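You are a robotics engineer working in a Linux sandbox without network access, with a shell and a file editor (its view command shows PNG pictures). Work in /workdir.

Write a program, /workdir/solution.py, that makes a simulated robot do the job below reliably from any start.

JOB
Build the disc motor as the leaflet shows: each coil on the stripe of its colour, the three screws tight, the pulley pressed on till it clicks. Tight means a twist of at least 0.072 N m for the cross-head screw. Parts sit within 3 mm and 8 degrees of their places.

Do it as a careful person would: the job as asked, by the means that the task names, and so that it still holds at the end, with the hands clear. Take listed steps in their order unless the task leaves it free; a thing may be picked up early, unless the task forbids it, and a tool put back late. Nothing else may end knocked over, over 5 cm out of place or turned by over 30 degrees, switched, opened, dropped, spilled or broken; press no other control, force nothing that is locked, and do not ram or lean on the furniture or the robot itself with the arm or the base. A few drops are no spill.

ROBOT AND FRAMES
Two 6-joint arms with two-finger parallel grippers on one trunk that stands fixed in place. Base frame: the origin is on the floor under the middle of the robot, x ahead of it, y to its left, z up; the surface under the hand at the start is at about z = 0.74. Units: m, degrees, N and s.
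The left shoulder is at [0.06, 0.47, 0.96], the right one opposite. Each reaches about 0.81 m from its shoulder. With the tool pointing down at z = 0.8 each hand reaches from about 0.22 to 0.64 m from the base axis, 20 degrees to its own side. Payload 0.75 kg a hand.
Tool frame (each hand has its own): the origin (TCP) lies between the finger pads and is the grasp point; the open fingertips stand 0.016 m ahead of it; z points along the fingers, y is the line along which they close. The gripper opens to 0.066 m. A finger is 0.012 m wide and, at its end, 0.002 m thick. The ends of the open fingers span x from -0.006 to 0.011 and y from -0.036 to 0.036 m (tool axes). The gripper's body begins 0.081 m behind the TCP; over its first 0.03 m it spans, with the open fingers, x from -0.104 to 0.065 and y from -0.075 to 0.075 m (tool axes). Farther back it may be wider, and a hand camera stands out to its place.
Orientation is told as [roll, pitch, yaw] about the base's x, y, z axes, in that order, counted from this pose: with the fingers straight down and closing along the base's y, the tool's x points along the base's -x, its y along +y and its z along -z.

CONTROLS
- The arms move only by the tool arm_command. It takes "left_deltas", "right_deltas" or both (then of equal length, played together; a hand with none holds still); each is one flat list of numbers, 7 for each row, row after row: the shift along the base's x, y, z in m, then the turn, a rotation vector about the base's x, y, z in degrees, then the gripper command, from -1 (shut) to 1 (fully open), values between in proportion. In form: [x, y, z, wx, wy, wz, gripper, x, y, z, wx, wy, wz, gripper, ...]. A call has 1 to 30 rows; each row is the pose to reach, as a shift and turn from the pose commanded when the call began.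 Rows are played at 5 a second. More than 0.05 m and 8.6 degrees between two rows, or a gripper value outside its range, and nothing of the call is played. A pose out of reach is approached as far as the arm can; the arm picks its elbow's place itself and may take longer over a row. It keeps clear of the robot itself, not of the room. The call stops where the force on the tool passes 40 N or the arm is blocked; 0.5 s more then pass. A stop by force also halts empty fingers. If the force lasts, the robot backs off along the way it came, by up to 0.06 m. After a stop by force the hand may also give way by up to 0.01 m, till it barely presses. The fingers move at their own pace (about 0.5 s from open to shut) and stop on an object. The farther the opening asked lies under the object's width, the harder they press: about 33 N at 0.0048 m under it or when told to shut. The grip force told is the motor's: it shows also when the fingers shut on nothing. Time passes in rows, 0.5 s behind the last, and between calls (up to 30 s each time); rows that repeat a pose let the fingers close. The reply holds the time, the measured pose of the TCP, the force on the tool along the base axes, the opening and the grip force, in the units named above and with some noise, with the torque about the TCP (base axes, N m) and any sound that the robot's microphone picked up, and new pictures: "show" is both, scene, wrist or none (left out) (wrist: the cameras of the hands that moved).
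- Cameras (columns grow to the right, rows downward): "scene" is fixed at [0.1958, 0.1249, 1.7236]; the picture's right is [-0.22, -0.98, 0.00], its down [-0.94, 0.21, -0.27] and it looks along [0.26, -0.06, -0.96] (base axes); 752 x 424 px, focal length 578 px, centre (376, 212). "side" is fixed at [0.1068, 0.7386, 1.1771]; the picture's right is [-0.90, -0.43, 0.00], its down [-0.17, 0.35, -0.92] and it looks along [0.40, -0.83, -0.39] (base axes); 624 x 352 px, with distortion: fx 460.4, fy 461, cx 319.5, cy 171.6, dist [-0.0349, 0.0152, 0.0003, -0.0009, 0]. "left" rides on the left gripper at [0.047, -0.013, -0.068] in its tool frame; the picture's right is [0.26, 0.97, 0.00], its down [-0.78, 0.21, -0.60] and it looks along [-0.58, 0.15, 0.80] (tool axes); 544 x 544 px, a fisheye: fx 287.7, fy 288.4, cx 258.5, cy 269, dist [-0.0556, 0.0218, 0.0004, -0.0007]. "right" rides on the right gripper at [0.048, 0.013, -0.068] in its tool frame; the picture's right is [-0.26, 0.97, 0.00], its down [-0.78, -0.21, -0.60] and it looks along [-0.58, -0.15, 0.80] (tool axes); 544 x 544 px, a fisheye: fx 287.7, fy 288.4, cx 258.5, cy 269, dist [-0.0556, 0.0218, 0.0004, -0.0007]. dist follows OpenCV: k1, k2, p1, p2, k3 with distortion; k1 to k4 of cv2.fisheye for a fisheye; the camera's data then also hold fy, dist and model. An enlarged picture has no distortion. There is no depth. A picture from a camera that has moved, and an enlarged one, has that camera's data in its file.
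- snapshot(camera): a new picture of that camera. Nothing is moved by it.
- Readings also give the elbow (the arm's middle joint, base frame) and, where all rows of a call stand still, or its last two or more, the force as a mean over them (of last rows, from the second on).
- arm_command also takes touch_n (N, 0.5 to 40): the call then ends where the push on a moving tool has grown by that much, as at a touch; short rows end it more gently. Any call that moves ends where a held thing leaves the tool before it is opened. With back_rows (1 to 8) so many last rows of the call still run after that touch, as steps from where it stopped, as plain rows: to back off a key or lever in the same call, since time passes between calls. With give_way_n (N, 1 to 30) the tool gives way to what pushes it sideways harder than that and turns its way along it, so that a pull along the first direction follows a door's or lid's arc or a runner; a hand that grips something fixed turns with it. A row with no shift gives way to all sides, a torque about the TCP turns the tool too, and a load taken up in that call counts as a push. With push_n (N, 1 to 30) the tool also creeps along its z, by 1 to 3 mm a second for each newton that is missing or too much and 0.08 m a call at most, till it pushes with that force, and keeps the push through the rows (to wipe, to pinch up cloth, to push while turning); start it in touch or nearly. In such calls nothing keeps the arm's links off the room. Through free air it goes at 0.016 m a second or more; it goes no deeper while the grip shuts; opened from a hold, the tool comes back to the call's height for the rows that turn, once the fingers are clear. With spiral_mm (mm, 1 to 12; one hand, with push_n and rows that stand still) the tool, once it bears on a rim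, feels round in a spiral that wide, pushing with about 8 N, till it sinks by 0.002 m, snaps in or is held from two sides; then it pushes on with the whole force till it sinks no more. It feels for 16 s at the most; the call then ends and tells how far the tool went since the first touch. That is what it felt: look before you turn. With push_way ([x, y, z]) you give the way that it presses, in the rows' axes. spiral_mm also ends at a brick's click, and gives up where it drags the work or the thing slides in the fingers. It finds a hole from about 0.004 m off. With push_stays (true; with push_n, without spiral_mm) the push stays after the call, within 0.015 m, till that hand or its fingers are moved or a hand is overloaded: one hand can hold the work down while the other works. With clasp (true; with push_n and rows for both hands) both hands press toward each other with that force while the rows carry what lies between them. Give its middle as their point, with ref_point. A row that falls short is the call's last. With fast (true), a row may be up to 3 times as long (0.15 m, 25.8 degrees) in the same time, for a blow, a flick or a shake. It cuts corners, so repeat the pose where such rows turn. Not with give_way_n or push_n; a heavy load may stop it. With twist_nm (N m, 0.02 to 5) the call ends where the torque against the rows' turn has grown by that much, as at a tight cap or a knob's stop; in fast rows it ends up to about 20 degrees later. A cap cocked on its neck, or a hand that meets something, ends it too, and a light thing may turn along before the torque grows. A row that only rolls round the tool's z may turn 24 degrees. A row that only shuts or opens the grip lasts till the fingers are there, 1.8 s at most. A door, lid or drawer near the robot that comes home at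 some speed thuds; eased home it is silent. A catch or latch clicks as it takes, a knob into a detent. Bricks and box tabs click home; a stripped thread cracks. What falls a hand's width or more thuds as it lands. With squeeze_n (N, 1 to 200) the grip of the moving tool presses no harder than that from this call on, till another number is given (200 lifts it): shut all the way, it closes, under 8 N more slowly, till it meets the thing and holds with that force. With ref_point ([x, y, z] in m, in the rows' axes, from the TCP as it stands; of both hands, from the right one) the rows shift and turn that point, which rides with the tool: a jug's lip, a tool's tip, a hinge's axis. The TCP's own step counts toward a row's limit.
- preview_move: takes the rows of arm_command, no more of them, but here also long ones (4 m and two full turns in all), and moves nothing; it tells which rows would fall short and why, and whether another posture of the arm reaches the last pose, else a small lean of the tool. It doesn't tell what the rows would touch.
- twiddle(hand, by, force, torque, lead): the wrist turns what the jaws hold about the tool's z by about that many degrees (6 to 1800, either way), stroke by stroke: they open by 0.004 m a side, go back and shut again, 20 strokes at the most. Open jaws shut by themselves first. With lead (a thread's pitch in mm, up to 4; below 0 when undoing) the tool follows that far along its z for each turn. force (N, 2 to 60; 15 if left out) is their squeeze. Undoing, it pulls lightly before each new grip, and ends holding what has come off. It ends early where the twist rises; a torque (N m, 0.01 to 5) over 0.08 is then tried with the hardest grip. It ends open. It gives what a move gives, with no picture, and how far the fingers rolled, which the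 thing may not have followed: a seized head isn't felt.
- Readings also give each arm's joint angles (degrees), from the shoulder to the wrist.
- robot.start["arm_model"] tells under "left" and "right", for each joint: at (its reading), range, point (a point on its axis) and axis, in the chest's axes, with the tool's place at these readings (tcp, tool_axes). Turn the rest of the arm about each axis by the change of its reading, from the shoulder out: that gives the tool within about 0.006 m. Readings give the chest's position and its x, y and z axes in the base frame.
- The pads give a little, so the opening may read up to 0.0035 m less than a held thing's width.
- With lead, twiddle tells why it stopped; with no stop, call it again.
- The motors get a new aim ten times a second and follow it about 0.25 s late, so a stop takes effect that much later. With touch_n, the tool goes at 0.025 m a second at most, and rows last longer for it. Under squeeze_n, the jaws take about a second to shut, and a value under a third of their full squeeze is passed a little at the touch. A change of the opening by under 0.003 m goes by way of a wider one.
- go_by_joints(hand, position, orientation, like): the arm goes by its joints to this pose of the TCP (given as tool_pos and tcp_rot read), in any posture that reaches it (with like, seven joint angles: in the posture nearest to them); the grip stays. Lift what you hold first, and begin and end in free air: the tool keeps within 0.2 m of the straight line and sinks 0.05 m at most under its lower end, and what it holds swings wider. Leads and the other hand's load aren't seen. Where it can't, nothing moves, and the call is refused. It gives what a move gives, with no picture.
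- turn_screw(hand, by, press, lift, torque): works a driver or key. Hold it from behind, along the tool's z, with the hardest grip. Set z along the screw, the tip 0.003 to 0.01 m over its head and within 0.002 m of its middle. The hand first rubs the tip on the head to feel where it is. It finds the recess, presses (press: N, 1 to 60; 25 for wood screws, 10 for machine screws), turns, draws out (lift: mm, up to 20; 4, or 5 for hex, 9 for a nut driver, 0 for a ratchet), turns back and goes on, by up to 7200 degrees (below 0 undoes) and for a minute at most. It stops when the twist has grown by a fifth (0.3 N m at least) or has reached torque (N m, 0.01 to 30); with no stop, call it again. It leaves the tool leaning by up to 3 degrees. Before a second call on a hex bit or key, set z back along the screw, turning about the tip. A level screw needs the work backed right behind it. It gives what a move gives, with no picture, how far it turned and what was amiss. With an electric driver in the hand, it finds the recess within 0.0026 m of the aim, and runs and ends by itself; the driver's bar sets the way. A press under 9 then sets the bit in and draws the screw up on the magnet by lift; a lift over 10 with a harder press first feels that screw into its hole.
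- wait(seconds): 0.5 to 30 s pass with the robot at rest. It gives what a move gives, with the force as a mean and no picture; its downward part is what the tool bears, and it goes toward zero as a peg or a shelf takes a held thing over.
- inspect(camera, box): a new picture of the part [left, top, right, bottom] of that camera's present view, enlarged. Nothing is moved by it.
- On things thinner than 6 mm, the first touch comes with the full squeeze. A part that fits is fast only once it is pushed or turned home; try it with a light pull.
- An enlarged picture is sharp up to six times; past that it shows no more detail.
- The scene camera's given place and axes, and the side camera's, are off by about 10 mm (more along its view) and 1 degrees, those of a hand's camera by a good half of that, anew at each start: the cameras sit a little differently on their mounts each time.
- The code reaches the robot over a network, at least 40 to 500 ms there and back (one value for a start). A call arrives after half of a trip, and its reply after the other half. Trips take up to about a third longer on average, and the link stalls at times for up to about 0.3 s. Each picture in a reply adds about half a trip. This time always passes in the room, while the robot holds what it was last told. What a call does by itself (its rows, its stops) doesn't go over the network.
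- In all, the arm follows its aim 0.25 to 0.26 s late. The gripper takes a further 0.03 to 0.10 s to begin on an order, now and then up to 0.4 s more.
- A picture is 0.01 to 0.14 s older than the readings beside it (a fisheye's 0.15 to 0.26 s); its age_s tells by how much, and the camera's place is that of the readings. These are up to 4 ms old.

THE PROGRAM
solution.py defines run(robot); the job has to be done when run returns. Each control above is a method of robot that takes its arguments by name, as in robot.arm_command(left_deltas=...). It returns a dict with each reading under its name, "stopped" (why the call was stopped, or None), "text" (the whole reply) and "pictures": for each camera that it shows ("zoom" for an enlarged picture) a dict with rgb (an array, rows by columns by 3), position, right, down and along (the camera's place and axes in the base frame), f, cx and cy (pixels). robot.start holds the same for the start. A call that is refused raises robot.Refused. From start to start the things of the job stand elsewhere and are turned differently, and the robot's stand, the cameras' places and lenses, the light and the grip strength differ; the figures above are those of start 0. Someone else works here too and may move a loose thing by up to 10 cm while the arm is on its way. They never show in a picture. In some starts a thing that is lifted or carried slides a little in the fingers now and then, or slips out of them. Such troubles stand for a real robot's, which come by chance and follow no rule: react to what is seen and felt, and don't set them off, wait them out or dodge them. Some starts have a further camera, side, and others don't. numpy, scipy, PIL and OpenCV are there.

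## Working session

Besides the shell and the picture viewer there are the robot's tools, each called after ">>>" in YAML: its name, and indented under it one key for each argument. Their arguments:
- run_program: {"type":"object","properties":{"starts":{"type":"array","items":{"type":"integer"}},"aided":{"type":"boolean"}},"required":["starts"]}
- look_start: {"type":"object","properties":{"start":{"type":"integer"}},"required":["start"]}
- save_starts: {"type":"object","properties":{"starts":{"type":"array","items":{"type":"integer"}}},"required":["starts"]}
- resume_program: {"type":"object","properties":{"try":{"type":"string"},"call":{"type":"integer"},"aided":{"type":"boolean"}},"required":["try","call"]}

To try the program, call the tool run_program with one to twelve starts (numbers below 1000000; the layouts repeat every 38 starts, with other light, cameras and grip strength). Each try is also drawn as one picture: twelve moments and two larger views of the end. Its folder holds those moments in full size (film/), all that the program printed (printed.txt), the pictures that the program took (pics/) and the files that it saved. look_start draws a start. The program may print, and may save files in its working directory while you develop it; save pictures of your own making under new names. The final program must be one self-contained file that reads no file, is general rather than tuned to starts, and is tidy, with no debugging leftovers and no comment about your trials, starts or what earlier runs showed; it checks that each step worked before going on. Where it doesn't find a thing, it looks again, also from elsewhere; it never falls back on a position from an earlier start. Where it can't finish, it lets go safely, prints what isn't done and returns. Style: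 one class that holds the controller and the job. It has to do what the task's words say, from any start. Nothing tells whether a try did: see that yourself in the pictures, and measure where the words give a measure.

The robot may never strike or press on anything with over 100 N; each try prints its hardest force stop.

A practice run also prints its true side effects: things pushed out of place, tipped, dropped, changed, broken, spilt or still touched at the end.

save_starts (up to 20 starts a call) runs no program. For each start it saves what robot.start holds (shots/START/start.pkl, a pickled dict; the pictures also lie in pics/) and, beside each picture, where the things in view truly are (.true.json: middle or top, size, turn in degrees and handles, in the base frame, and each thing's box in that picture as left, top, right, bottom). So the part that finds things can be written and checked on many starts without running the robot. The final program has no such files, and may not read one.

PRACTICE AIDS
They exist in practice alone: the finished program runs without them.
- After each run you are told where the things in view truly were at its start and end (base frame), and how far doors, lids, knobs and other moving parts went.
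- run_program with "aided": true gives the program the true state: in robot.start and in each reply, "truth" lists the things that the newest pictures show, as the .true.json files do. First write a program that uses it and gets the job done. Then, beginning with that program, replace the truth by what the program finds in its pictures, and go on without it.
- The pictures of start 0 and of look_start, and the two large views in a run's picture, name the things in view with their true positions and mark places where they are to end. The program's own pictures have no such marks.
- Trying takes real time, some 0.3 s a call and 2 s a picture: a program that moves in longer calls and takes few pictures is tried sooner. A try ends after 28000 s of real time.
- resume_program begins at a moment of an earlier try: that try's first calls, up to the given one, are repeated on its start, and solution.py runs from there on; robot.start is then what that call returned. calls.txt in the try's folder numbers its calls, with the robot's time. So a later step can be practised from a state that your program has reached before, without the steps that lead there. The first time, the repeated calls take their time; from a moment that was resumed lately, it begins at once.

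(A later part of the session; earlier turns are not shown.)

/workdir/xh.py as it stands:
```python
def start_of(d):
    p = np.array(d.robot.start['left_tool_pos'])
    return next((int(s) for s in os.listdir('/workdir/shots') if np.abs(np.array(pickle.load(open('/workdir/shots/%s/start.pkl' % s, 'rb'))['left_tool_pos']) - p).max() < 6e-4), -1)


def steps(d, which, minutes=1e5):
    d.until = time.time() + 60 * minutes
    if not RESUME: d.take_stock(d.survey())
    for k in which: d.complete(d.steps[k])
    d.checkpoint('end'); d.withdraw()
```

```bash
cd /workdir && ls && wc -l src/*.py && cat v/o1.txt | tail -30 && cat mk.sh && cat x15.py && ps aux | grep mock | head
```

```text
bp.pkl
bp2.pkl
cal006.pkl
dev.py
ed.py
fz.pkl
lay.py
lib.py
mk.sh
mont.py
old
pics
runs
sh.py
shots
solution.py
src
start0
v
x1.py
x10.py
x11.py
x12.py
x13.py
x14.py
x15.py
x2.py
x3.py
x4.py
x5.py
x6.py
x7.py
x8.py
x9.py
xh.py
   108 src/a_geom.py
   294 src/b_view.py
   128 src/c_arm.py
   142 src/d_kit.py
    67 src/e_room.py
   120 src/e_set.py
   232 src/f_find.py
   197 src/m_motion.py
   170 src/n_look.py
   120 src/o_plan.py
    80 src/p_take.py
   227 src/q_put.py
   208 src/r_finish.py
    68 src/s_job.py
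     2 src/z_run.py
  2163 total
#!/bin/bash
# mk.sh experiment.py [resume state]  |  mk.sh final
cd /workdir
if [ "$1" = final ]; then cat src/[a-z]_*.py | grep -v '^ *self\.note(' > solution.py; else
{ cat src/[a-y]_*.py; if [ -n "$2" ]; then echo "RESUME='/workdir/runs/$2'"; else echo "RESUME=None"; fi; cat dev.py xh.py $1; } > solution.py; fi
python3 -c "import ast;ast.parse(open('solution.py').read())"
def experiment(d):
    d.until = time.time() + 60 * 105
    d.build()
agent    11263  0.0  0.0   4320  2644 ?        S    06:29   0:00 grep mock
```

```bash
cd /workdir && cat src/a_geom.py src/c_arm.py src/m_motion.py
```

```text
"""Builds the disc motor of the leaflet with two soft-jointed arms and the cameras on their hands.

Lengths are in mm, angles in degrees (those of joints in radians); poses are 4 x 4 matrices.
"""
import math
from itertools import product
from types import SimpleNamespace as Record

import cv2
import numpy as np
from scipy.optimize import least_squares
from scipy.spatial import ConvexHull, cKDTree
from scipy.spatial.transform import Rotation

# ---------------------------------------------------------------------------------------------------- geometry

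X, Y, UP = np.eye(3)


def unit(v):
    v = np.asarray(v, float)
    return v / np.maximum(np.linalg.norm(v, axis=-1, keepdims=True), 1e-12)


def span(a, b):
    """The level distance between two points."""
    return math.hypot(a[0] - b[0], a[1] - b[1])


def turn(axis, degrees):
    return cv2.Rodrigues(unit(axis) * math.radians(degrees))[0]


def pose(rot=None, at=(0, 0, 0)):
    out = np.eye(4)
    if rot is not None:
        out[:3, :3] = rot
    out[:3, 3] = at
    return out


def spun(degrees, at=(0, 0, 0)):
    return pose(turn(UP, degrees), at)


def inv(t):
    return pose(t[:3, :3].T, -t[:3, :3].T @ t[:3, 3])


def apply(t, points):
    return np.asarray(points, float) @ t[:3, :3].T + t[:3, 3]


def shifted(t, by):
    return pose(t[:3, :3], t[:3, 3] + by)


def nudge(t, d):
    """The pose shifted by d[:3] and turned about its own origin by the rotation vector d[3:] (radians)."""
    return pose(cv2.Rodrigues(np.array(d[3:], float))[0] @ t[:3, :3], t[:3, 3] + d[:3])


def offset(a, b):
    """The six numbers d for which nudge(b, d) is a."""
    return np.r_[a[:3, 3] - b[:3, 3], Rotation.from_matrix(a[:3, :3] @ b[:3, :3].T).as_rotvec()]


def angle(a, b):
    return math.degrees(math.acos(np.clip(unit(a) @ unit(b), -1, 1)))


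def swing(a, b):
    """The least rotation that takes direction a to direction b."""
    axis = np.cross(unit(a), unit(b))
    return turn(axis if np.linalg.norm(axis) > 1e-9 else np.cross(a, (0.3, 0.8, 0.5)), angle(a, b))


def heading(v):
    return math.degrees(math.atan2(v[1], v[0]))


def polar(radius, degrees, z=0.0):
    return np.array([radius * math.cos(math.radians(degrees)), radius * math.sin(math.radians(degrees)), z])


def wrap(degrees, period=360.0):
    return (degrees + period / 2) % period - period / 2


def ramp(x, lo, hi):
    return np.clip((x - lo) / (hi - lo), 0, 1)


def grid_of(x, y, z):
    return np.stack(np.broadcast_arrays(x[:, None], y[None], z), -1).astype(float)


def around(at, step, steps):
    """The pose shifted to the points of a level grid that reaches so many steps to all sides."""
    return [shifted(at, (step * i, step * j, 0)) for i, j in product(range(-steps, steps + 1), repeat=2)]


def firmness(shift, degrees, axes=np.eye(3)):
    """Information matrix of a pose that is known to these spreads (one number, or one for each of the axes)."""
    both = np.kron(np.eye(2), axes)
    return both @ np.diag(np.r_[np.ones(3) / np.square(shift), np.ones(3) / np.square(np.radians(degrees))]) @ both.T


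# ---------------------------------------------------------------------------------------------------- arms

JOINT_AXES = np.eye(3)[[2, 1, 1, 0, 1, 0]]  # azimuth, shoulder, elbow, forearm roll, wrist pitch, wrist roll
JOINT_RANGE = np.radians([[-170, -175, 0, -172, -100, -173], [170, -9.5, 162, 172, 124, 173]])
FLANGE = np.array([[0.0, 0, 1], [0, 1, 0], [-1, 0, 0]])
FINGERS_DOWN = np.diag([-1.0, 1, -1])
# Spreads of what the readings don't tell: the zero of each joint, the arm's foot and the camera's mount.
DOUBT = np.r_[np.radians([0.3, 0.6, 0.6, 2, 2, 2]), 25, 25, 8, np.radians([1.2, 1.2, 4]), 7, 7, 7, np.radians([0.7] * 3)]
TIP = np.array([3.0, 0, 16])  # the middle of the fingertips in the tool's frame
OPEN = 66.0


def make_arm(hand, start):
    model = start["arm_model"][hand]
    shoulder, elbow, wrist = (np.array(model["point"][k]) * 1000 for k in (1, 3, 5))
    links = np.linalg.norm([elbow - shoulder, wrist - elbow, np.array(model["tcp"]) * 1000 - wrist], axis=1)
    read = read_pose(start, hand)
    return Record(hand=hand, shoulder=shoulder + np.array(start["chest position"]) * 1000, links=links,
                  errors=np.zeros(len(DOUBT)), sightings=[], camera=inv(read) @ make_view(start["pictures"][hand], 1).told,
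                  white=np.full(3, 110.0), read=read, angles=start[hand + "_joint angles"], aim=read, sag=np.zeros(6),
                  opening=OPEN, gap=OPEN, held=None, hold=None)


def read_pose(reply, hand):
    rot = Rotation.from_euler("xyz", reply[hand + "_tcp_rot"], degrees=True).as_matrix()
    return pose(rot @ FINGERS_DOWN, np.array(reply[hand + "_tool_pos"]) * 1000)


def frames(arm, q):
    """The tool's pose as it would be read, and a point and the direction of each joint's axis."""
    rot, at, points, axes = np.eye(3), arm.shoulder, [], []
    for turned, axis, link in zip(q, JOINT_AXES, (0, arm.links[0], arm.links[1], 0, 0, arm.links[2])):
        points.append(at)
        axes.append(rot @ axis)
        rot = rot @ cv2.Rodrigues(axis * turned)[0]
        at = at + rot[:, 0] * link
    return pose(rot @ FLANGE, at), np.array(points), np.array(axes)


def joints(arm, tool):
    a, b, c = arm.links
    w = tool[:3, 3] - c * tool[:3, 2] - arm.shoulder
    d = min(np.linalg.norm(w), a + b - 1e-3)
    azimuth = math.atan2(w[1], w[0])
    lift = -math.atan2(w[2], math.hypot(w[0], w[1])) - math.acos(max(-1, min(1, (a * a + d * d - b * b) / (2 * a * d))))
    elbow = math.acos(max(-1, min(1, (d * d - a * a - b * b) / (2 * a * b))))
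    ca, sa, ce, se = math.cos(azimuth), math.sin(azimuth), math.cos(lift + elbow), math.sin(lift + elbow)
    m = np.array([[ca * ce, sa * ce, -se], [-sa, ca, 0], [ca * se, sa * se, ce]]) @ tool[:3, :3] @ FLANGE.T
    return np.array([azimuth, lift, elbow, math.atan2(m[1, 0], -m[2, 0]), math.acos(max(-1, min(1, m[0, 0]))),
                     math.atan2(m[0, 1], m[0, 2])])


def footing(arm, errors):
    return nudge(pose(None, arm.shoulder), errors[6:12]) @ pose(None, -arm.shoulder)


def true_tool(arm, q, errors=None):
    """Where the tool is when the joints read q."""
    errors = arm.errors if errors is None else errors
    return footing(arm, errors) @ frames(arm, q + errors[:6])[0]


def true_camera(arm, errors=None):
    """The camera's pose in the tool's frame."""
    return nudge(arm.camera, (arm.errors if errors is None else errors)[12:])


def joints_for(arm, tool):
    """What the joints read when the tool truly is at this pose."""
    return joints(arm, inv(footing(arm, arm.errors)) @ tool) - arm.errors[:6]


def tool_of(arm):
    return true_tool(arm, joints(arm, arm.read))


def aim_for(arm, q, way=0.0):
    """The pose to command for joint readings q: against gravity, and against friction in joints that move some way."""
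    reach = span(frames(arm, q)[0][:3, 3], arm.shoulder)
    sag, friction = (0, -0.0023 * reach, -0.48, 0, 0, 0), (0.08, 0.2 + 0.0013 * reach, 0.42, 0.18, 0.26, 0.15)
    return frames(arm, q + arm.sag + np.radians(sag) + np.radians(friction) * way)[0]


def freedom(q):
    """By about how many degrees the joints are inside the range in which the arm moves well, clear of the trunk."""
    _, lift, elbow, roll, pitch, spin = np.degrees(q)
    ahead = 303 * (math.cos(q[1]) + math.cos(q[1] + q[2])) * math.cos(q[0])
    return min(-lift - 10, lift + 150, elbow - 14, 147 - elbow, 97 - abs(roll), pitch - 10, 117 - pitch, 167 - abs(spin),
               (ahead - 140) / 6)


def strain(q):
    """How awkward a posture is for fine work."""
    _, lift, elbow, roll, pitch, spin = np.degrees(q)
    return ((max(0, 60 - elbow) / 17) ** 2 + (max(0, 35 - pitch) / 12) ** 2 + (roll / 45) ** 2 + (spin / 150) ** 4
            + (max(0, lift + 16) / 5) ** 2)


def tool_axes(azimuth, tilt, spin=0.0):
    """A tool that points down, leans its fingers by tilt towards the azimuth and is spun about its own axis."""
    return turn(UP, azimuth) @ turn(Y, -tilt) @ FINGERS_DOWN @ turn(UP, spin)


def calibrate(arm):
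    """Finds the errors that best explain all sightings of the base and of the hand's own fingers."""
    def misses(scaled):
        errors = scaled * DOUBT
        camera = true_camera(arm, errors)
        return np.concatenate([scaled] + [
            s.weight @ offset((np.eye(4) if s.q is None else true_tool(arm, s.q, errors)) @ camera @ s.seen, s.truth)
            for s in arm.sightings])
    arm.errors = least_squares(misses, arm.errors / DOUBT, loss="soft_l1", f_scale=2.5, max_nfev=8).x * DOUBT


def register(arm, view):
    """Places a view of the hand's camera, and the fingers that hide parts of it, by the arm's present calibration."""
    view.tool = true_tool(arm, view.q)
    view.at, view.white = view.tool @ true_camera(arm) @ view.lens, arm.white
    view.screens = apply(view.tool, finger_shape(view.gap, whole=True).faces)
    return view


def sighting(view, found, truth, slack, q=None):
    """A fitted pose as the camera saw it, weighted by the fit's own spread and a slack on top of it."""
    spread = np.linalg.inv(found.info + np.eye(6) * 1e-6) * 4 + np.linalg.inv(slack)
    return Record(q=q, seen=view.lens @ inv(view.at) @ found.at, truth=truth, weight=np.linalg.cholesky(np.linalg.inv(spread)).T)


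# ---------------------------------------------------------------------------------------------------- the robot


class MotorBuilder:
    """Moves the two arms, keeps track of the kit and does the job."""

    def __init__(self, robot):
        self.robot = robot
        self.arms = [make_arm(hand, robot.start) for hand in ("right", "left")]
        self.base = None
        self.stripes = (ANY,) * 6
        self.steps = leaflet_steps((RED, YELLOW, BLUE) * 2)
        self.things = [Record(kind=kind, at=None, last=None, views=[], relays=0, rethinks=0, fitted=False) for kind in KIT]
        self.holder = make_slot("the screwdriver in its holder", DRIVER, DRIVER.homes[0], 43, 12, mouth=holder_shape())
        self.driver = self.holder.thing = next(thing for thing in self.things if thing.kind is DRIVER)
        self.furniture, self.fixed = np.zeros((0, 3, 3)), np.zeros((0, 3))
        self.misses, self.searches, self.leeway = [], 0, 0.0

    # ------------------------------------------------------------------------------------------------ moving

    def call(self, name, **arguments):
        reply = getattr(self.robot, name)(**arguments)
        for arm in self.arms if "right_tool_pos" in reply else ():
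            arm.read, arm.gap = read_pose(reply, arm.hand), reply[arm.hand + "_finger_gap"] * 1000
            arm.angles = reply[arm.hand + "_joint angles"]
        return reply

    def send(self, arm, aims, openings, **options):
        """Plays rows to these commanded poses, in as many calls as that takes, and minds what the hand holds."""
        rows, last = [], arm.aim
        for aim, opening in zip(aims, openings):
            d = offset(aim, last)
            rolls = np.linalg.norm(d[:3]) < 1e-3 and np.linalg.norm(np.cross(d[3:], last[:3, 2])) < 1e-5
            n = int(max(np.linalg.norm(d[:3]) / 47, np.degrees(np.linalg.norm(d[3:])) / (23.6 if rolls else 8.3))) + 1
            rows += [(nudge(last, d * k / n), opening) for k in range(1, n + 1)]
            last = aim
        while True:
            deltas = []
            while rows and len(deltas) < 30 and np.linalg.norm(offset(rows[0][0], arm.aim)[3:]) < 2.7:
                last, opening = rows.pop(0)
                d = offset(last, arm.aim)
                deltas.append([*d[:3] / 1000, *np.degrees(d[3:]), np.clip(2 * opening / OPEN - 1, -1, 1)])
            reply = self.call("arm_command", **{arm.hand + "_deltas": np.ravel(deltas).tolist()}, **options)
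            arm.aim, arm.opening = last, opening
            astray = reply["stopped"] or "out of reach" in reply["text"]
            if astray:
                arm.aim = arm.read
                self.take_over(arm)
            if arm.held and arm.gap < 2.5:
                thing, arm.held = arm.held, None
                self.lose(thing, tool_of(arm) @ arm.hold)
                raise RuntimeError("the %s slipped out of the fingers" % thing.kind.name)
            if astray or not rows:
                return reply

    def take_over(self, arm):
        """Gives the arm a commanded pose that is known, which it isn't at the start, after a stop or after a long way."""
        aim = aim_for(arm, joints(arm, arm.read))
        try:
            self.call("go_by_joints", hand=arm.hand, position=(aim[:3, 3] / 1000).tolist(), like=list(arm.angles),
                      orientation=Rotation.from_matrix(aim[:3, :3] @ FINGERS_DOWN).as_euler("xyz", degrees=True).tolist())
        except self.robot.Refused:
            return
        arm.aim = aim

    def play(self, arm, path, opening=None, free=True, urge=1.0, **options):
        """Goes through these joint readings, each joint aimed ahead by its friction, and then lets the joints rest so
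        that they don't creep on. A new opening is taken first. In free air it learns the sag, from joints that go far or
        should stay."""
        start = anchor = joints(arm, arm.read)
        opening = arm.opening if opening is None else opening
        path, way, aims = np.clip(path, *JOINT_RANGE), np.zeros(6), [arm.aim] if opening != arm.opening else []
        for q in path:
            moves = abs(q - anchor) > 2e-4
            way, anchor = np.where(moves, np.sign(q - anchor), way), np.where(moves, q, anchor)
            aims.append(aim_for(arm, q, way * urge))
        aims += [aims[-1], aim_for(arm, path[-1])]
        reply = self.send(arm, aims, [opening] * len(aims), **options)
        if free and not reply["stopped"]:
            behind, turned = np.clip(path[-1] - joints(arm, arm.read), -0.008, 0.008), abs(path[-1] - start)
            arm.sag = np.clip(arm.sag + ((turned > 0.012) | (turned < 2e-4)) * (0.25 * behind - 0.1 * arm.sag), -0.008, 0.008)
        return reply

    def eased(self, arm, path, pace):
        """Rows along a fine path of joint readings: at most pace mm each, and shorter at both ends."""
        path = np.array(path)
        tools = [frames(arm, q)[0] for q in path]
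        steps = np.array([offset(b, a) for a, b in zip(tools, tools[1:])])
        run = np.r_[0, np.cumsum(np.maximum(np.linalg.norm(steps[:, :3], axis=1), 300 * np.linalg.norm(steps[:, 3:], axis=1)))]
        marks = [0.0]
        while marks[-1] < run[-1] or len(marks) < 2:
            left = run[-1] - marks[-1]
            marks.append(marks[-1] + min(pace, pace / 3 + marks[-1], 0.6 * left + pace / 12, left))
        return list(np.array([np.interp(marks[1:], run, column) for column in path.T]).T)

    def line(self, arm, goal, start=None):
        start = tool_of(arm) if start is None else start
        return [joints_for(arm, nudge(start, offset(goal, start) * k / 8)) for k in range(9)]

    def glide(self, arm, goal, pace=12, **options):
        """Moves the tool along a straight line."""
        return self.play(arm, self.eased(arm, self.line(arm, goal), pace), **options)

    def rates(self, arm, point):
        """How a point of the tool's frame shifts with each of the three big joints."""
        tool, points, axes = frames(arm, joints(arm, arm.read))
        return footing(arm, arm.errors)[:3, :3] @ np.cross(axes, apply(tool, point) - points).T[:, :3]

    def step(self, arm, turned, **options):
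        """Turns the three big joints by so much from where they read."""
        return self.play(arm, [joints(arm, arm.read) + np.r_[turned, 0, 0, 0]], **options)

    def settle(self, arm, point, target, aside, heights, tries=6):
        """Brings a point of the tool's frame to within aside of the arc that the shoulder would take it along to the
        target, between two heights over it. A joint that sticks is urged harder."""
        urge = np.ones(6)
        for k in range(tries):
            rates, now, before = self.rates(arm, point), apply(tool_of(arm), point), joints(arm, arm.read)[:3]
            turned = np.linalg.solve(rates, target - now)
            slide = rates[:2] - np.outer(rates[:2, 1], rates[2]) / rates[2, 1]
            misses = np.linalg.norm(slide, axis=0) * abs(turned)
            if np.linalg.norm(misses) < aside * (1 + 0.08 * k) and heights[0] < now[2] - target[2] < heights[1]:
                return
            turned[::2] *= misses[::2] > aside / 2
            height = now[2] + rates[2, 2] * turned[2] - target[2]
            turned[1] = 0 if heights[0] < height < heights[1] else (np.mean(heights) - height) / rates[2, 1]
            self.step(arm, turned, urge=urge)
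            share = (joints(arm, arm.read)[:3] - before) * turned / np.maximum(turned ** 2, 1e-12)
            self.note('     settle', rates @ turned, misses, share, urge[:3])
            urge[:3] = np.where((turned != 0) & (share < 0.35), urge[:3] + (0.9, 0.15, 0.3), 1)

    def dip(self, arm, point, target, **options):
        """Lowers a point of the tool's frame to the target's height by the shoulder alone."""
        drop = target[2] - apply(tool_of(arm), point)[2]
        self.step(arm, [0, drop / self.rates(arm, point)[2, 1], 0], free=False, **options)
        return apply(tool_of(arm), point) - target

    def grip(self, arm, *openings, **options):
        """Takes the fingers through these openings, with the arm at rest."""
        return self.send(arm, [arm.aim] * len(openings), openings, **options)

    def obstacles(self, without=()):
        loose = [apply(t.at, t.kind.dots) for t in self.things if t.at is not None and not any(t is w for w in without)]
        return np.concatenate([self.fixed] + loose)

    def room(self, arm, tool, obstacles, gap=None):
        """The least clearance of the hand, with what it holds, at a pose."""
        load = hull(apply(arm.hold, arm.held.kind.hull.corners)) if arm.held else None
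        return min(clearance(self.base, obstacles, tool, arm.gap if gap is None else gap, load))

    def lifted(self, arm, tool, height):
        """The joint readings for a tool raised to a height, and drawn in or out as far as the arm needs for that."""
        tool = shifted(tool, UP * max(0.0, height - tool[2, 3]))
        inward = unit((arm.shoulder - tool[:3, 3]) * (1, 1, 0))
        options = [joints_for(arm, shifted(tool, inward * d)) for d in (0, 8, 16, 25, 40, 60, -20, -40)]
        return next((q for q in options if freedom(q) > -2), options[0])

    def backed(self, arm, tool, by):
        """The tool drawn back along its fingers, or more nearly straight up where the arm can't go that way."""
        options = [shifted(tool, by * unit(UP * share - tool[:3, 2] * (1 - share))) for share in (0, 0.3, 0.6, 1)]
        return next((option for option in options if freedom(joints_for(arm, option)) > -1), options[-1])

    def route(self, arm, goal, gap):
        """A fine path of joint readings to a pose, over whatever stands between."""
        start, obstacles, best = tool_of(arm), self.obstacles([arm.held]), None
        for height in (0, 810, 840, 870, 900, 940, 990):
            corners = [joints(arm, arm.read), self.lifted(arm, start, height), self.lifted(arm, goal, height), joints_for(arm, goal)]
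            legs = [np.linspace(a, b, 2 + int(np.abs(b - a).max() / 0.035)) for a, b in zip(corners, corners[1:])]
            least = min(self.room(arm, true_tool(arm, q), obstacles, gap) for q in legs[1]) if self.base is not None else 99
            if best is None or least > best[0] + 1:
                best = least, np.concatenate(legs)
            if least > 14:
                break
        return best[1]

    def travel(self, arm, goal, opening=None):
        """Goes to a pose in free air."""
        for _ in range(3):
            reply = self.play(arm, self.eased(arm, self.route(arm, goal, max(arm.gap, opening or 0)), 38), opening)
            if reply["stopped"]:
                raise RuntimeError("the %s arm was stopped on its way: %s" % (arm.hand, reply["stopped"]))
            self.take_over(arm)
            if np.linalg.norm(offset(tool_of(arm), goal)[:3]) < 12:
                return
            self.note('ASTRAY', offset(tool_of(arm), goal) * DEG)
        raise RuntimeError("the %s arm doesn't get where it should" % arm.hand)

    def park(self, arm):
        """Takes an arm out of the other's way."""
        side = np.sign(arm.shoulder[1])
        goal = pose(tool_axes(0, 0), (400, side * 490, 980))
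        if span(tool_of(arm)[:3, 3], goal[:3, 3]) > 50:
            self.travel(arm, goal)

    def take_turn(self, arm):
        self.park(next(other for other in self.arms if other is not arm))
```

```bash
cd /workdir && cat src/n_look.py src/o_plan.py src/p_take.py
```

```text
    # ------------------------------------------------------------------------------------------------ looking

    def look(self, arm, point=None, radius=None):
        """A picture from the hand's camera; with a point, one enlarged to that radius around it."""
        if point is None:
            picture = self.call("snapshot", camera=arm.hand)["pictures"][arm.hand]
        else:
            whole = make_view(self.robot.start["pictures"][arm.hand], 1)
            whole.at = tool_of(arm) @ true_camera(arm)
            half = int(np.clip(whole.focal[0] * radius / np.linalg.norm(point - whole.at[:3, 3]), 46, 170))
            u, v = np.clip(project(whole, point), half, whole.size - half).astype(int).tolist()
            picture = self.call("inspect", camera=arm.hand, box=[u - half, v - half, u + half, v + half])["pictures"]["zoom"]
        view = make_view(picture, arm.white)
        read = shifted(arm.read, view.told[:3, 3] - apply(arm.read, arm.camera[:3, 3]))
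        view.arm, view.q, view.gap, view.lens = arm, joints(arm, read), arm.gap, inv(read @ arm.camera) @ view.told
        return register(arm, view)

    def viewpoint(self, arm, point, distance, taste):
        """A pose from which the hand's camera has a point in plain sight, the best by taste(tool, joints)."""
        sight = true_camera(arm)[:3, 3] + unit((-0.22, -0.004 * arm.camera[1, 3], 1)) * distance
        options = []
        for aside, tilt, spin in product((0, -35, 35), range(-10, 70, 10), range(-150, 180, 30)):
            rot = tool_axes(heading(point - arm.shoulder) + aside, tilt, spin)
            tool = pose(rot, point - rot @ sight)
            q = joints_for(arm, tool)
            if freedom(q) > 5:
                options.append((strain(q) / 2 + taste(tool, q), tool))
        obstacles = self.obstacles([arm.held])
        for _, tool in sorted(options, key=lambda option: option[0]):
            if self.room(arm, tool, obstacles, OPEN) > 18:
                return tool
        return None

    def sight_fingers(self, arm, view):
        """Learns how the camera sits on the hand from the outline of the fingers."""
        known = any(s.q is None for s in arm.sightings)
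        guesses = [view.tool @ pose(None, shift) for shift in product((0,) if known else range(-16, 17, 8), repeat=3)]
        found = best_fit(finger_shape(view.gap), guesses, [view_with(view, screens=np.zeros((0, 3, 3)))], firmness(8, 1),
                         (3, 1.5, 0.8) if known else (6, 4, 3, 2, 1.3, 0.8), 300)
        self.note('fingers', arm.hand, found.score, found.count, offset(found.at, view.tool)[:3])
        if found.score > 0.6:
            arm.sightings.append(sighting(view, found, np.eye(4), firmness(0.3, 0.4)))

    def sight_base(self, arm, view, guess=None):
        """Fits the base and its board in a view, and learns the arm's errors from that."""
        shape, firm = base_shape(self.stripes), firmness(15, 4)
        found = fit(shape, self.base if guess is None else guess, [view], firm, (18, 9, 4, 2), 300)
        if found.score < 0.55 and span(view.at[:3, 3], self.base[:3, 3]) < 260:
            other = find_base(view)
            near = span(other.at[:3, 3], self.base[:3, 3]) < 60 and angle(other.at[:3, 0], self.base[:3, 0]) < 15
            found = other if near and other.score > found.score else found
        arm.sightings = [s for s in arm.sightings if s.q is not view.q]
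        self.note('base', arm.hand, found.score, found.count, offset(found.at, self.base) * DEG)
        if found.score > 0.45 and found.count > 120:
            found = fit(joined(shape, board_shape()), found.at, [view], firm, (4, 1.5), 900)
            arm.sightings.append(sighting(view, found, self.base, firmness(0.3, 0.15), view.q))
        calibrate(arm)

    def furnish(self, shape, step):
        """Takes note of something that stays where it is."""
        self.furniture, self.fixed = np.r_[self.furniture, shape.faces], np.r_[self.fixed, dots(shape, step)]

    def find_board(self):
        for x, y, tilt in ((330, 170, 5), (400, 260, 10), (300, 130, 15)):
            views = []
            for arm in self.arms:
                self.travel(arm, pose(tool_axes(0, tilt), (x, y * np.sign(arm.shoulder[1]), 1010)), OPEN)
            for arm in self.arms:
                view = self.look(arm)
                arm.white = view.white = rough_white(view)
                self.sight_fingers(arm, view)
                calibrate(arm)
                views.append(register(arm, view))
            finds = [find_base(view) for view in views]
            best = max(finds, key=lambda found: found.score * min(1, found.count / 250))
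            if best.score > 0.4:
                self.base = spun(heading(best.at[:3, 0]), (*best.at[:2, 3], BOARD))
                self.furnish(placed(joined(base_shape(), fixtures_shape()), self.base), 3)
                for view, found in zip(views, finds):
                    near = found.score > 0.4 and span(found.at[:3, 3], best.at[:3, 3]) < 60
                    self.sight_base(view.arm, view, found.at if near else None)
                return views
        raise RuntimeError("the motor's base is nowhere to be seen")

    def glance(self, arm, point, distance, spin=None, opening=OPEN):
        """Goes to take a picture of the place round a point, from above and with the wrist spun so if it can."""
        def taste(tool, q):
            spun_off = angle(tool[:3, 0], -X) / 40 if spin is None else (np.degrees(q[5]) - spin) / 25
            return (angle(tool[:3, 2], -UP) / 25) ** 2 + spun_off ** 2
        tool = self.viewpoint(arm, point, distance, taste)
        if tool is None:
            return []
        self.take_turn(arm)
        self.travel(arm, tool, opening)
        return [self.look(arm)]

    def rounds(self, arm):
        """The points that an arm looks at to see its half of the table."""
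        side = np.sign(arm.shoulder[1])
        return [self.base[:3, 3] + (x, side * y, 0) for x, y in ((110, 90), (-120, 90), (-120, 280), (110, 280))]

    def survey(self):
        """Calibrates both arms on the base, and takes pictures of all that lies on and around the board."""
        for arm in self.arms:
            self.take_over(arm)
        views = self.find_board()
        for arm in self.arms[::-1]:
            stops = [(self.base[:3, 3], 210, spin, opening) for spin, opening in ((-100, 30), (20, 10), (110, OPEN))]
            for k, stop in enumerate(stops + [(point, 270) for point in self.rounds(arm)]):
                for view in self.glance(arm, *stop):
                    if k < len(stops):
                        self.sight_fingers(arm, view)
                    self.sight_base(arm, view)
                    views.append(view)
            own = [register(arm, view) for view in views if view.arm is arm]
            arm.white = board_white(own, self.base)
            for view in own:
                self.sight_base(arm, register(arm, view))
        return [register(view.arm, view) for view in views]

    def take_stock(self, views):
        """Reads the stripes, and finds the leaflet and the parts."""
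        self.stripes = read_stripes(views, self.base)
        self.steps = leaflet_steps(self.stripes)
        leaflet = find_leaflet(views, self.base)
        if leaflet is not None:
            self.furnish(placed(leaflet_shape(), leaflet), 7)
        for thing in self.things:
            self.locate(thing.kind, views)

    def known_faces(self, without=None):
        parts = [apply(t.at, t.kind.shape.faces) for t in self.things if t.at is not None and t is not without]
        return np.concatenate([self.furniture] + parts)

    def locate(self, kind, views, doubted=()):
        """Finds missing parts of a kind in these views, but not at the doubted poses; tells if there were any."""
        missing = [t for t in self.things if t.kind is kind and t.at is None]
        taken = [t.at for t in self.things if t.kind is kind and t.at is not None] + list(doubted)
        poses = find_parts(views, self.base, kind, len(missing), self.known_faces(), taken) if missing else []
        for thing, at in zip(missing, poses):
            thing.at, thing.views = at, best_views(views, at[:3, 3], 4)
            self.note('found', kind.name, (inv(self.base) @ at)[:3, 3].round(), at[:3, 2])
        return bool(poses)

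    def lose(self, thing, near):
        thing.at, thing.last = None, near[:3, 3]

    def search(self, thing, slots=()):
        """Looks for a part in a slot that it may have fallen into, round the place where it was last, and then all over the
        table, from other sides each time."""
        self.searches += 1
        views, turned = [], (0, 70, -70)[self.searches % 3]
        doubted = [at for at in self.misses if sum(span(at[:3, 3], other[:3, 3]) < 10 for other in self.misses) > 1]
        tours = [[(arm, point, turned) for point in self.rounds(arm)] for arm in self.arms]
        if thing.last is not None:
            arm, last = min(self.arms, key=lambda arm: span(arm.shoulder, thing.last)), thing.last
            tours.insert(0, [(arm, np.r_[last[:2], BOARD], turned / 2 + spin) for spin in (-70, 70)])
            for slot in slots:
                point = apply(self.base, slot.seat[:3, 3])
                if slot.kind is thing.kind and thing.at is None and span(point, last) < 25 and self.glance(arm, point, 130, turned):
                    self.check(arm, thing, slot, self.sight_work(arm), 0.5)
                    thing.last = last
        for tour in tours if thing.at is None else ():
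            for arm, point, spin in tour:
                views += self.glance(arm, point, 270, spin)
            if self.locate(thing.kind, views, doubted):
                break
        if thing.at is None:
            self.misses = []
            raise RuntimeError("a %s is nowhere to be seen" % thing.kind.name)

    # ------------------------------------------------------------------------------------------------ planning

    def effort(self, arm, tool):
        """What it costs to work at a pose. An arm that is nearly stretched shakes, and has no reach to spare."""
        if tool[2, 2] > -0.3:
            return math.inf
        q = joints_for(arm, tool)
        stretch = max(0, 30 - math.degrees(q[2])) / 3
        return strain(q) + stretch ** 2 + (angle(tool[:3, 2], -UP) / 30) ** 2 if freedom(q) > 0 else math.inf

    def crowding(self, tool, gap, obstacles):
        """What it costs that the hand comes near to things at a pose and on its way there."""
        near, least = clearance(self.base, obstacles, tool, gap), np.array([-0.5, 2]) - self.leeway
        if all(near > least):
            near = np.minimum(near, clearance(self.base, obstacles, tool @ pose(None, -UP * 15), gap))
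        return (max(0, 3.5 - near[0]) / 1.5) ** 2 + (max(0, 12 - near[1]) / 4) ** 2 if all(near > least) else math.inf

    def seatings(self, slots):
        """Gives the ways in which an arm can take a part, held so, to one of these slots."""
        def endings(arm, hold):
            ends = [Record(slot=slot, seat=self.base @ slot.seat @ spun(way)) for slot in slots for way in turns(slot.kind)]
            for end in ends:
                end.tool = shifted(end.seat, UP * end.slot.until) @ inv(hold)
                end.cost = self.effort(arm, end.tool)
            return ends
        return endings

    def reach(self, arm, point, tilt):
        rot = tool_axes(heading(point - arm.shoulder), tilt)
        return self.effort(arm, pose(rot, point - rot @ TIP))

    def free_spots(self, thing, seat, arm):
        """Places with room to set a thing down, and what it costs for this arm to take it on from there to a seat."""
        kind, obstacles = thing.kind, self.obstacles([thing])
        points = apply(self.base, grid_of(np.arange(-145, 100, 20), np.arange(-380, 400, 20), 0)).reshape(-1, 3)
        points[:, 2] = ground(self.base, points)
        foot = 20 if kind is ROTOR else kind.radius
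        room = np.minimum(*(cKDTree(some[:, :2]).query(points[:, :2])[0] - size
                            for some, size in ((obstacles, foot), (obstacles[obstacles[:, 2] > BOARD + 15], kind.radius))))
        free = (room > 14) & (abs(off_board(self.base, points)) > foot + 8)
        seated = {tilt: self.reach(arm, seat + UP * kind.top, tilt) for tilt in (5, 15, 25, 35)}
        spots = [Record(point=point, cost=min(self.reach(arm, point + UP * kind.top * 1.5, tilt) / 2 + min(cost, 12)
                                              for tilt, cost in seated.items()) + (max(0, 40 - spare) / 15) ** 2)
                 for point, spare in zip(points[free], room[free])]
        return [spot for spot in spots if spot.cost < 30 and span(spot.point, thing.at[:3, 3]) > 30]

    def stagings(self, thing, slots, taker):
        """Gives the ways in which an arm can set a part, held so, down where and how the taker can go on with it: upright,
        or lying with its top towards the taker."""
        kind, tables = thing.kind, {}
        spots = self.free_spots(thing, apply(self.base, slots[0].seat[:3, 3]), taker)
        rots = np.array([tool_axes(way, tilt) for way in range(0, 360, 15) for tilt in range(-50, 55, 5)])
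        for arm in self.arms:
            tables[arm.hand] = chosen = []
            for spot in sorted(spots, key=lambda spot: spot.cost + min(self.reach(arm, spot.point + UP * kind.top * 1.5, t) for t in (10, 30))):
                if len(chosen) < 5 and all(span(spot.point, other.point) > 50 for other, _ in chosen):
                    chosen.append((spot, np.array([self.effort(arm, pose(rot, spot.point + UP * (kind.top + 15))) for rot in rots])))

        def endings(arm, hold):
            axes, ends = rots @ hold[:3, 2], []
            tilts = np.degrees(np.arccos(np.clip(abs(axes[:, 2]) if kind.flips else axes[:, 2], -1, 1)))
            for spot, efforts in tables[arm.hand]:
                towards = axes @ unit((taker.shoulder - spot.point) * (1, 1, 0))
                lying = 11 + 6 * (1 - (abs(towards) if kind.flips else towards)) + ((tilts - 90) / 12) ** 2
                outlook = np.where(tilts <= kind.rights, (tilts / 24) ** 2, np.where(kind.lies & (abs(tilts - 90) < 20), lying, np.inf))
                costs = spot.cost + efforts / 2 + outlook
                for k in np.argsort(costs)[:6]:
                    seat = resting(self.base, kind, rots[k] @ hold[:3, :3], spot.point)
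                    ends.append(Record(slot=None, seat=seat, tool=shifted(seat, UP) @ inv(hold), cost=costs[k], onward=spot.cost))
            return ends
        return endings

    def ending(self, ends, gap, obstacles):
        return cheapest(ends, lambda end: self.crowding(end.tool, gap + 5, obstacles), 14)

    def plan(self, thing, endings, pitches, skews=((0, 0),), without=None):
        """The best way to take a thing up and bring it to one of the endings, if there is any."""
        kind, obstacles, options = thing.kind, self.obstacles([thing, without]), []
        for arm, grip, pitch in product(self.arms, kind.grips, range(-pitches, pitches + 1, 5)):
            tools = [thing.at @ spun(way) @ holding(grip, pitch, *skew) for way in turns(kind) for skew in skews]
            efforts = [max(self.effort(arm, shifted(tool, UP * rise)) for rise in kind.rises) for tool in tools]
            takes = [Record(cost=effort / 2 + (14 - play) / 8, tool=tool, opening=grip.width + play + np.max(skews) / 5)
                     for tool, effort in zip(tools, efforts) if effort < 40 for play in (14, 8)]
            if takes:
                hold = right_way_up(kind, inv(holding(grip, pitch)), -UP)
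                ends = endings(arm, hold)
                least = min(take.cost for take in takes) + min([end.cost for end in ends] + [math.inf])
                options.append(Record(cost=least + min(abs(pitch) / 40, 1.6) ** 2 + grip.cost, least=least, arm=arm, grip=grip,
                                      hold=hold, takes=takes, ends=ends, endings=endings, thing=thing))

        def extra(option):
            option.take = cheapest(option.takes, lambda take: self.crowding(take.tool, take.opening, obstacles), 14 * len(skews))
            if option.take.cost == math.inf:
                return math.inf
            option.end = self.ending(option.ends, option.grip.width, obstacles)
            return option.take.cost + option.end.cost - option.least
        return cheapest(options, extra, 150)

    def relay(self, thing, slots, taker, skews):
        """The best way to bring a thing to a free spot, with the cost of the way on from there."""
        kind = thing.kind
        plan = self.plan(thing, self.stagings(thing, slots, taker), 120 if kind.lies else kind.pitches, skews)
        if plan.cost < math.inf:
            there = Record(kind=kind, at=settled(self.base, kind, plan.end.seat))
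            onward = self.plan(there, self.seatings(slots), kind.pitches, without=thing).cost
            plan.cost += min(onward, 25 + plan.end.onward) - plan.end.onward + 2 + 6 * thing.relays + 20 * (kind.rights < 10)
        return plan

    def best_plan(self, thing, slots):
        """Straight to its slot where that is easy, else by way of a free spot; with a skew grip if nothing else will do."""
        twists = (0, 13, -13, 25, -25) if thing.kind.period else (0, 7)
        for skews in ([(0, 0)], [(14, 0), (-14, 0)], [(26, 0), (-26, 0)], list(product((0, 8, -8, 19, -19, 33, -33), twists))):
            plan = self.plan(thing, self.seatings(slots), thing.kind.pitches, skews)
            if plan.cost > 7:
                plan = min([plan] + [self.relay(thing, slots, arm, skews) for arm in self.arms], key=lambda plan: plan.cost)
            if plan.cost < math.inf:
                break
        return plan

    # ------------------------------------------------------------------------------------------------ taking

    def examine(self, arm, thing):
        """Where a loose part is, as the hand sees it from close by; None if it isn't near where it was."""
        kind, before = thing.kind, thing.at
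        view = self.look(arm, before[:3, 3], kind.radius + 16)
        view = view_with(view, screens=np.r_[view.screens, self.known_faces(thing)])
        beside = [at for at in around(before, 3, 3) if span(at[:3, 3], before[:3, 3]) < 10]
        anyhow = [at @ spun(spin) for at in (before, before @ pose(turn(X, 1))) for spin in kind.spins]
        anyhow += [resting(self.base, kind, rot, before[:3, 3]) for rot in attitudes(kind)]
        found = Record(score=0.0)
        for guesses, reach in (([before @ spun(spin) for spin in kind.spins[:2]], 2), (beside, 0.8), (anyhow, min(kind.blob / 2, 12))):
            other = recognise([view], kind, guesses, reach, thing.views)
            found = other if other.score > found.score + 0.02 else found
            self.note('examine', reach, kind.name, arm.hand, other.score, other.count, (other.at - before)[:3, 3], other.at[:3, 2])
            if found.score > 0.68:
                break
        if found.score < kind.sure:
            return None
        thing.views = thing.views[-4:] + [view]
        return lined_up(kind, right_way_up(kind, found.at, before[:3, 2]), before)

    def widest(self, arm, tool, obstacles, least):
        """The widest opening, of at least so much, for which there is room at a pose."""
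        return next((gap for gap in (OPEN, 52, 40) if gap > least and self.room(arm, tool, obstacles, gap) > 5), least)

    def take(self, plan):
        """Picks a part up as planned, unless it turns out to lie otherwise; tells whether it did."""
        arm, thing, kind = plan.arm, plan.thing, plan.thing.kind
        obstacles, nearest = self.obstacles([thing]), apply(inv(plan.take.tool) @ thing.at, kind.hull.corners)[:, 2].min()
        over = self.backed(arm, plan.take.tool, np.clip(TIP[2] - nearest + 18, 28, 46))
        self.take_turn(arm)
        self.travel(arm, over, self.widest(arm, over, obstacles, plan.take.opening))
        seen = self.examine(arm, thing)
        if seen is None:
            self.misses.append(thing.at)
            self.lose(thing, thing.at)
            return False
        tool, change = seen @ inv(thing.at) @ plan.take.tool, offset(seen, thing.at)
        rest = resting(self.base, kind, seen[:3, :3], seen[:3, 3])
        thing.at = rest if rest[2, 3] > seen[2, 3] - 3 else seen
        spare = min(clearance(self.base, obstacles, shifted(tool, (thing.at - seen)[:3, 3]), plan.take.opening)) + self.leeway
        doubtful = np.linalg.norm(change[:3]) > 10 or np.linalg.norm(change[3:]) > 0.15 or spare < -1.5
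        thing.rethinks = (thing.rethinks + 1) * doubtful
        if 0 < thing.rethinks < 3 or spare < -4 or freedom(joints_for(arm, tool)) < -3:
            return False
        point, thing.rethinks = TIP - UP * plan.grip.depth, 0
        self.glide(arm, shifted(tool, UP * 0.5), opening=plan.take.opening)
        self.settle(arm, point, apply(tool, point), 1.0 if kind is SCREW else 1.5, (-1.6, 1.2), 4)
        self.note(' at grip', (apply(tool_of(arm), point) - apply(tool, point)), offset(tool_of(arm), tool)[3:] * 57.3)
        self.grip(arm, plan.grip.width + 3, 0, squeeze_n=200)
        self.note(' gap', arm.gap, plan.grip.width, self.reply[arm.hand + '_finger_force'])
        if arm.gap < 0.6 * plan.grip.width:
            self.grip(arm, plan.take.opening)
            self.glide(arm, over, 18)
            raise RuntimeError("the fingers missed the %s" % kind.name)
        arm.held, arm.hold = thing, shifted(plan.hold, (inv(tool_of(arm)) @ tool)[:3, 3] * (1, 0, 1))
        thing.at = lined_up(kind, right_way_up(kind, thing.at, (tool @ plan.hold)[:3, 2]), tool @ plan.hold)
        self.glide(arm, true_tool(arm, self.lifted(arm, tool_of(arm), tool[2, 3] + max(30, *kind.rises))))
        self.note(' gap', arm.gap, plan.grip.width)
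        return True

    def sight_hold(self, arm, nearby=None):
        """Measures how the hand holds its part, in a close view that it gives back. Faces nearby may hide some of it."""
        kind = arm.held.kind
        close = self.look(arm, apply(tool_of(arm), arm.hold[:3, 3]), kind.radius + 6)
        view = close if nearby is None else view_with(close, screens=np.r_[close.screens, nearby])
        pivot = pose(None, TIP - UP * 3)
        near = [(0, 0, 0), (4, 0, 1.5), (-4, 0, 1.5), (4, 0, -1.5), (-4, 0, -1.5), (12, 0, 0), (-12, 0, 0)]
        for moves in (near, list(product((0, -15, 15, -35, 35, -60, 60), (0, -4, 4), (0, -5, 5, 10)))):
            guesses = [view.tool @ pivot @ pose(turn(Y, pitch), (x, 0, z)) @ inv(pivot) @ arm.hold for pitch, x, z in moves]
            firm = firmness((2, 0.7, 2), np.array((2, 4, 2)) * (1 if moves is near else 2.5), view.tool[:3, :3])
            found = best_fit(kind.shape, guesses, [view], firm, (3, 1.6, 0.9) if moves is near else (4, 3, 2, 1.4, 0.9), 400)
            self.note(' hold', found.score, found.count, offset(inv(view.tool) @ found.at, arm.hold) * DEG)
            if found.score > 0.5:
                break
        if found.score > 0.3:
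            arm.hold = inv(view.tool) @ found.at
        return close
```

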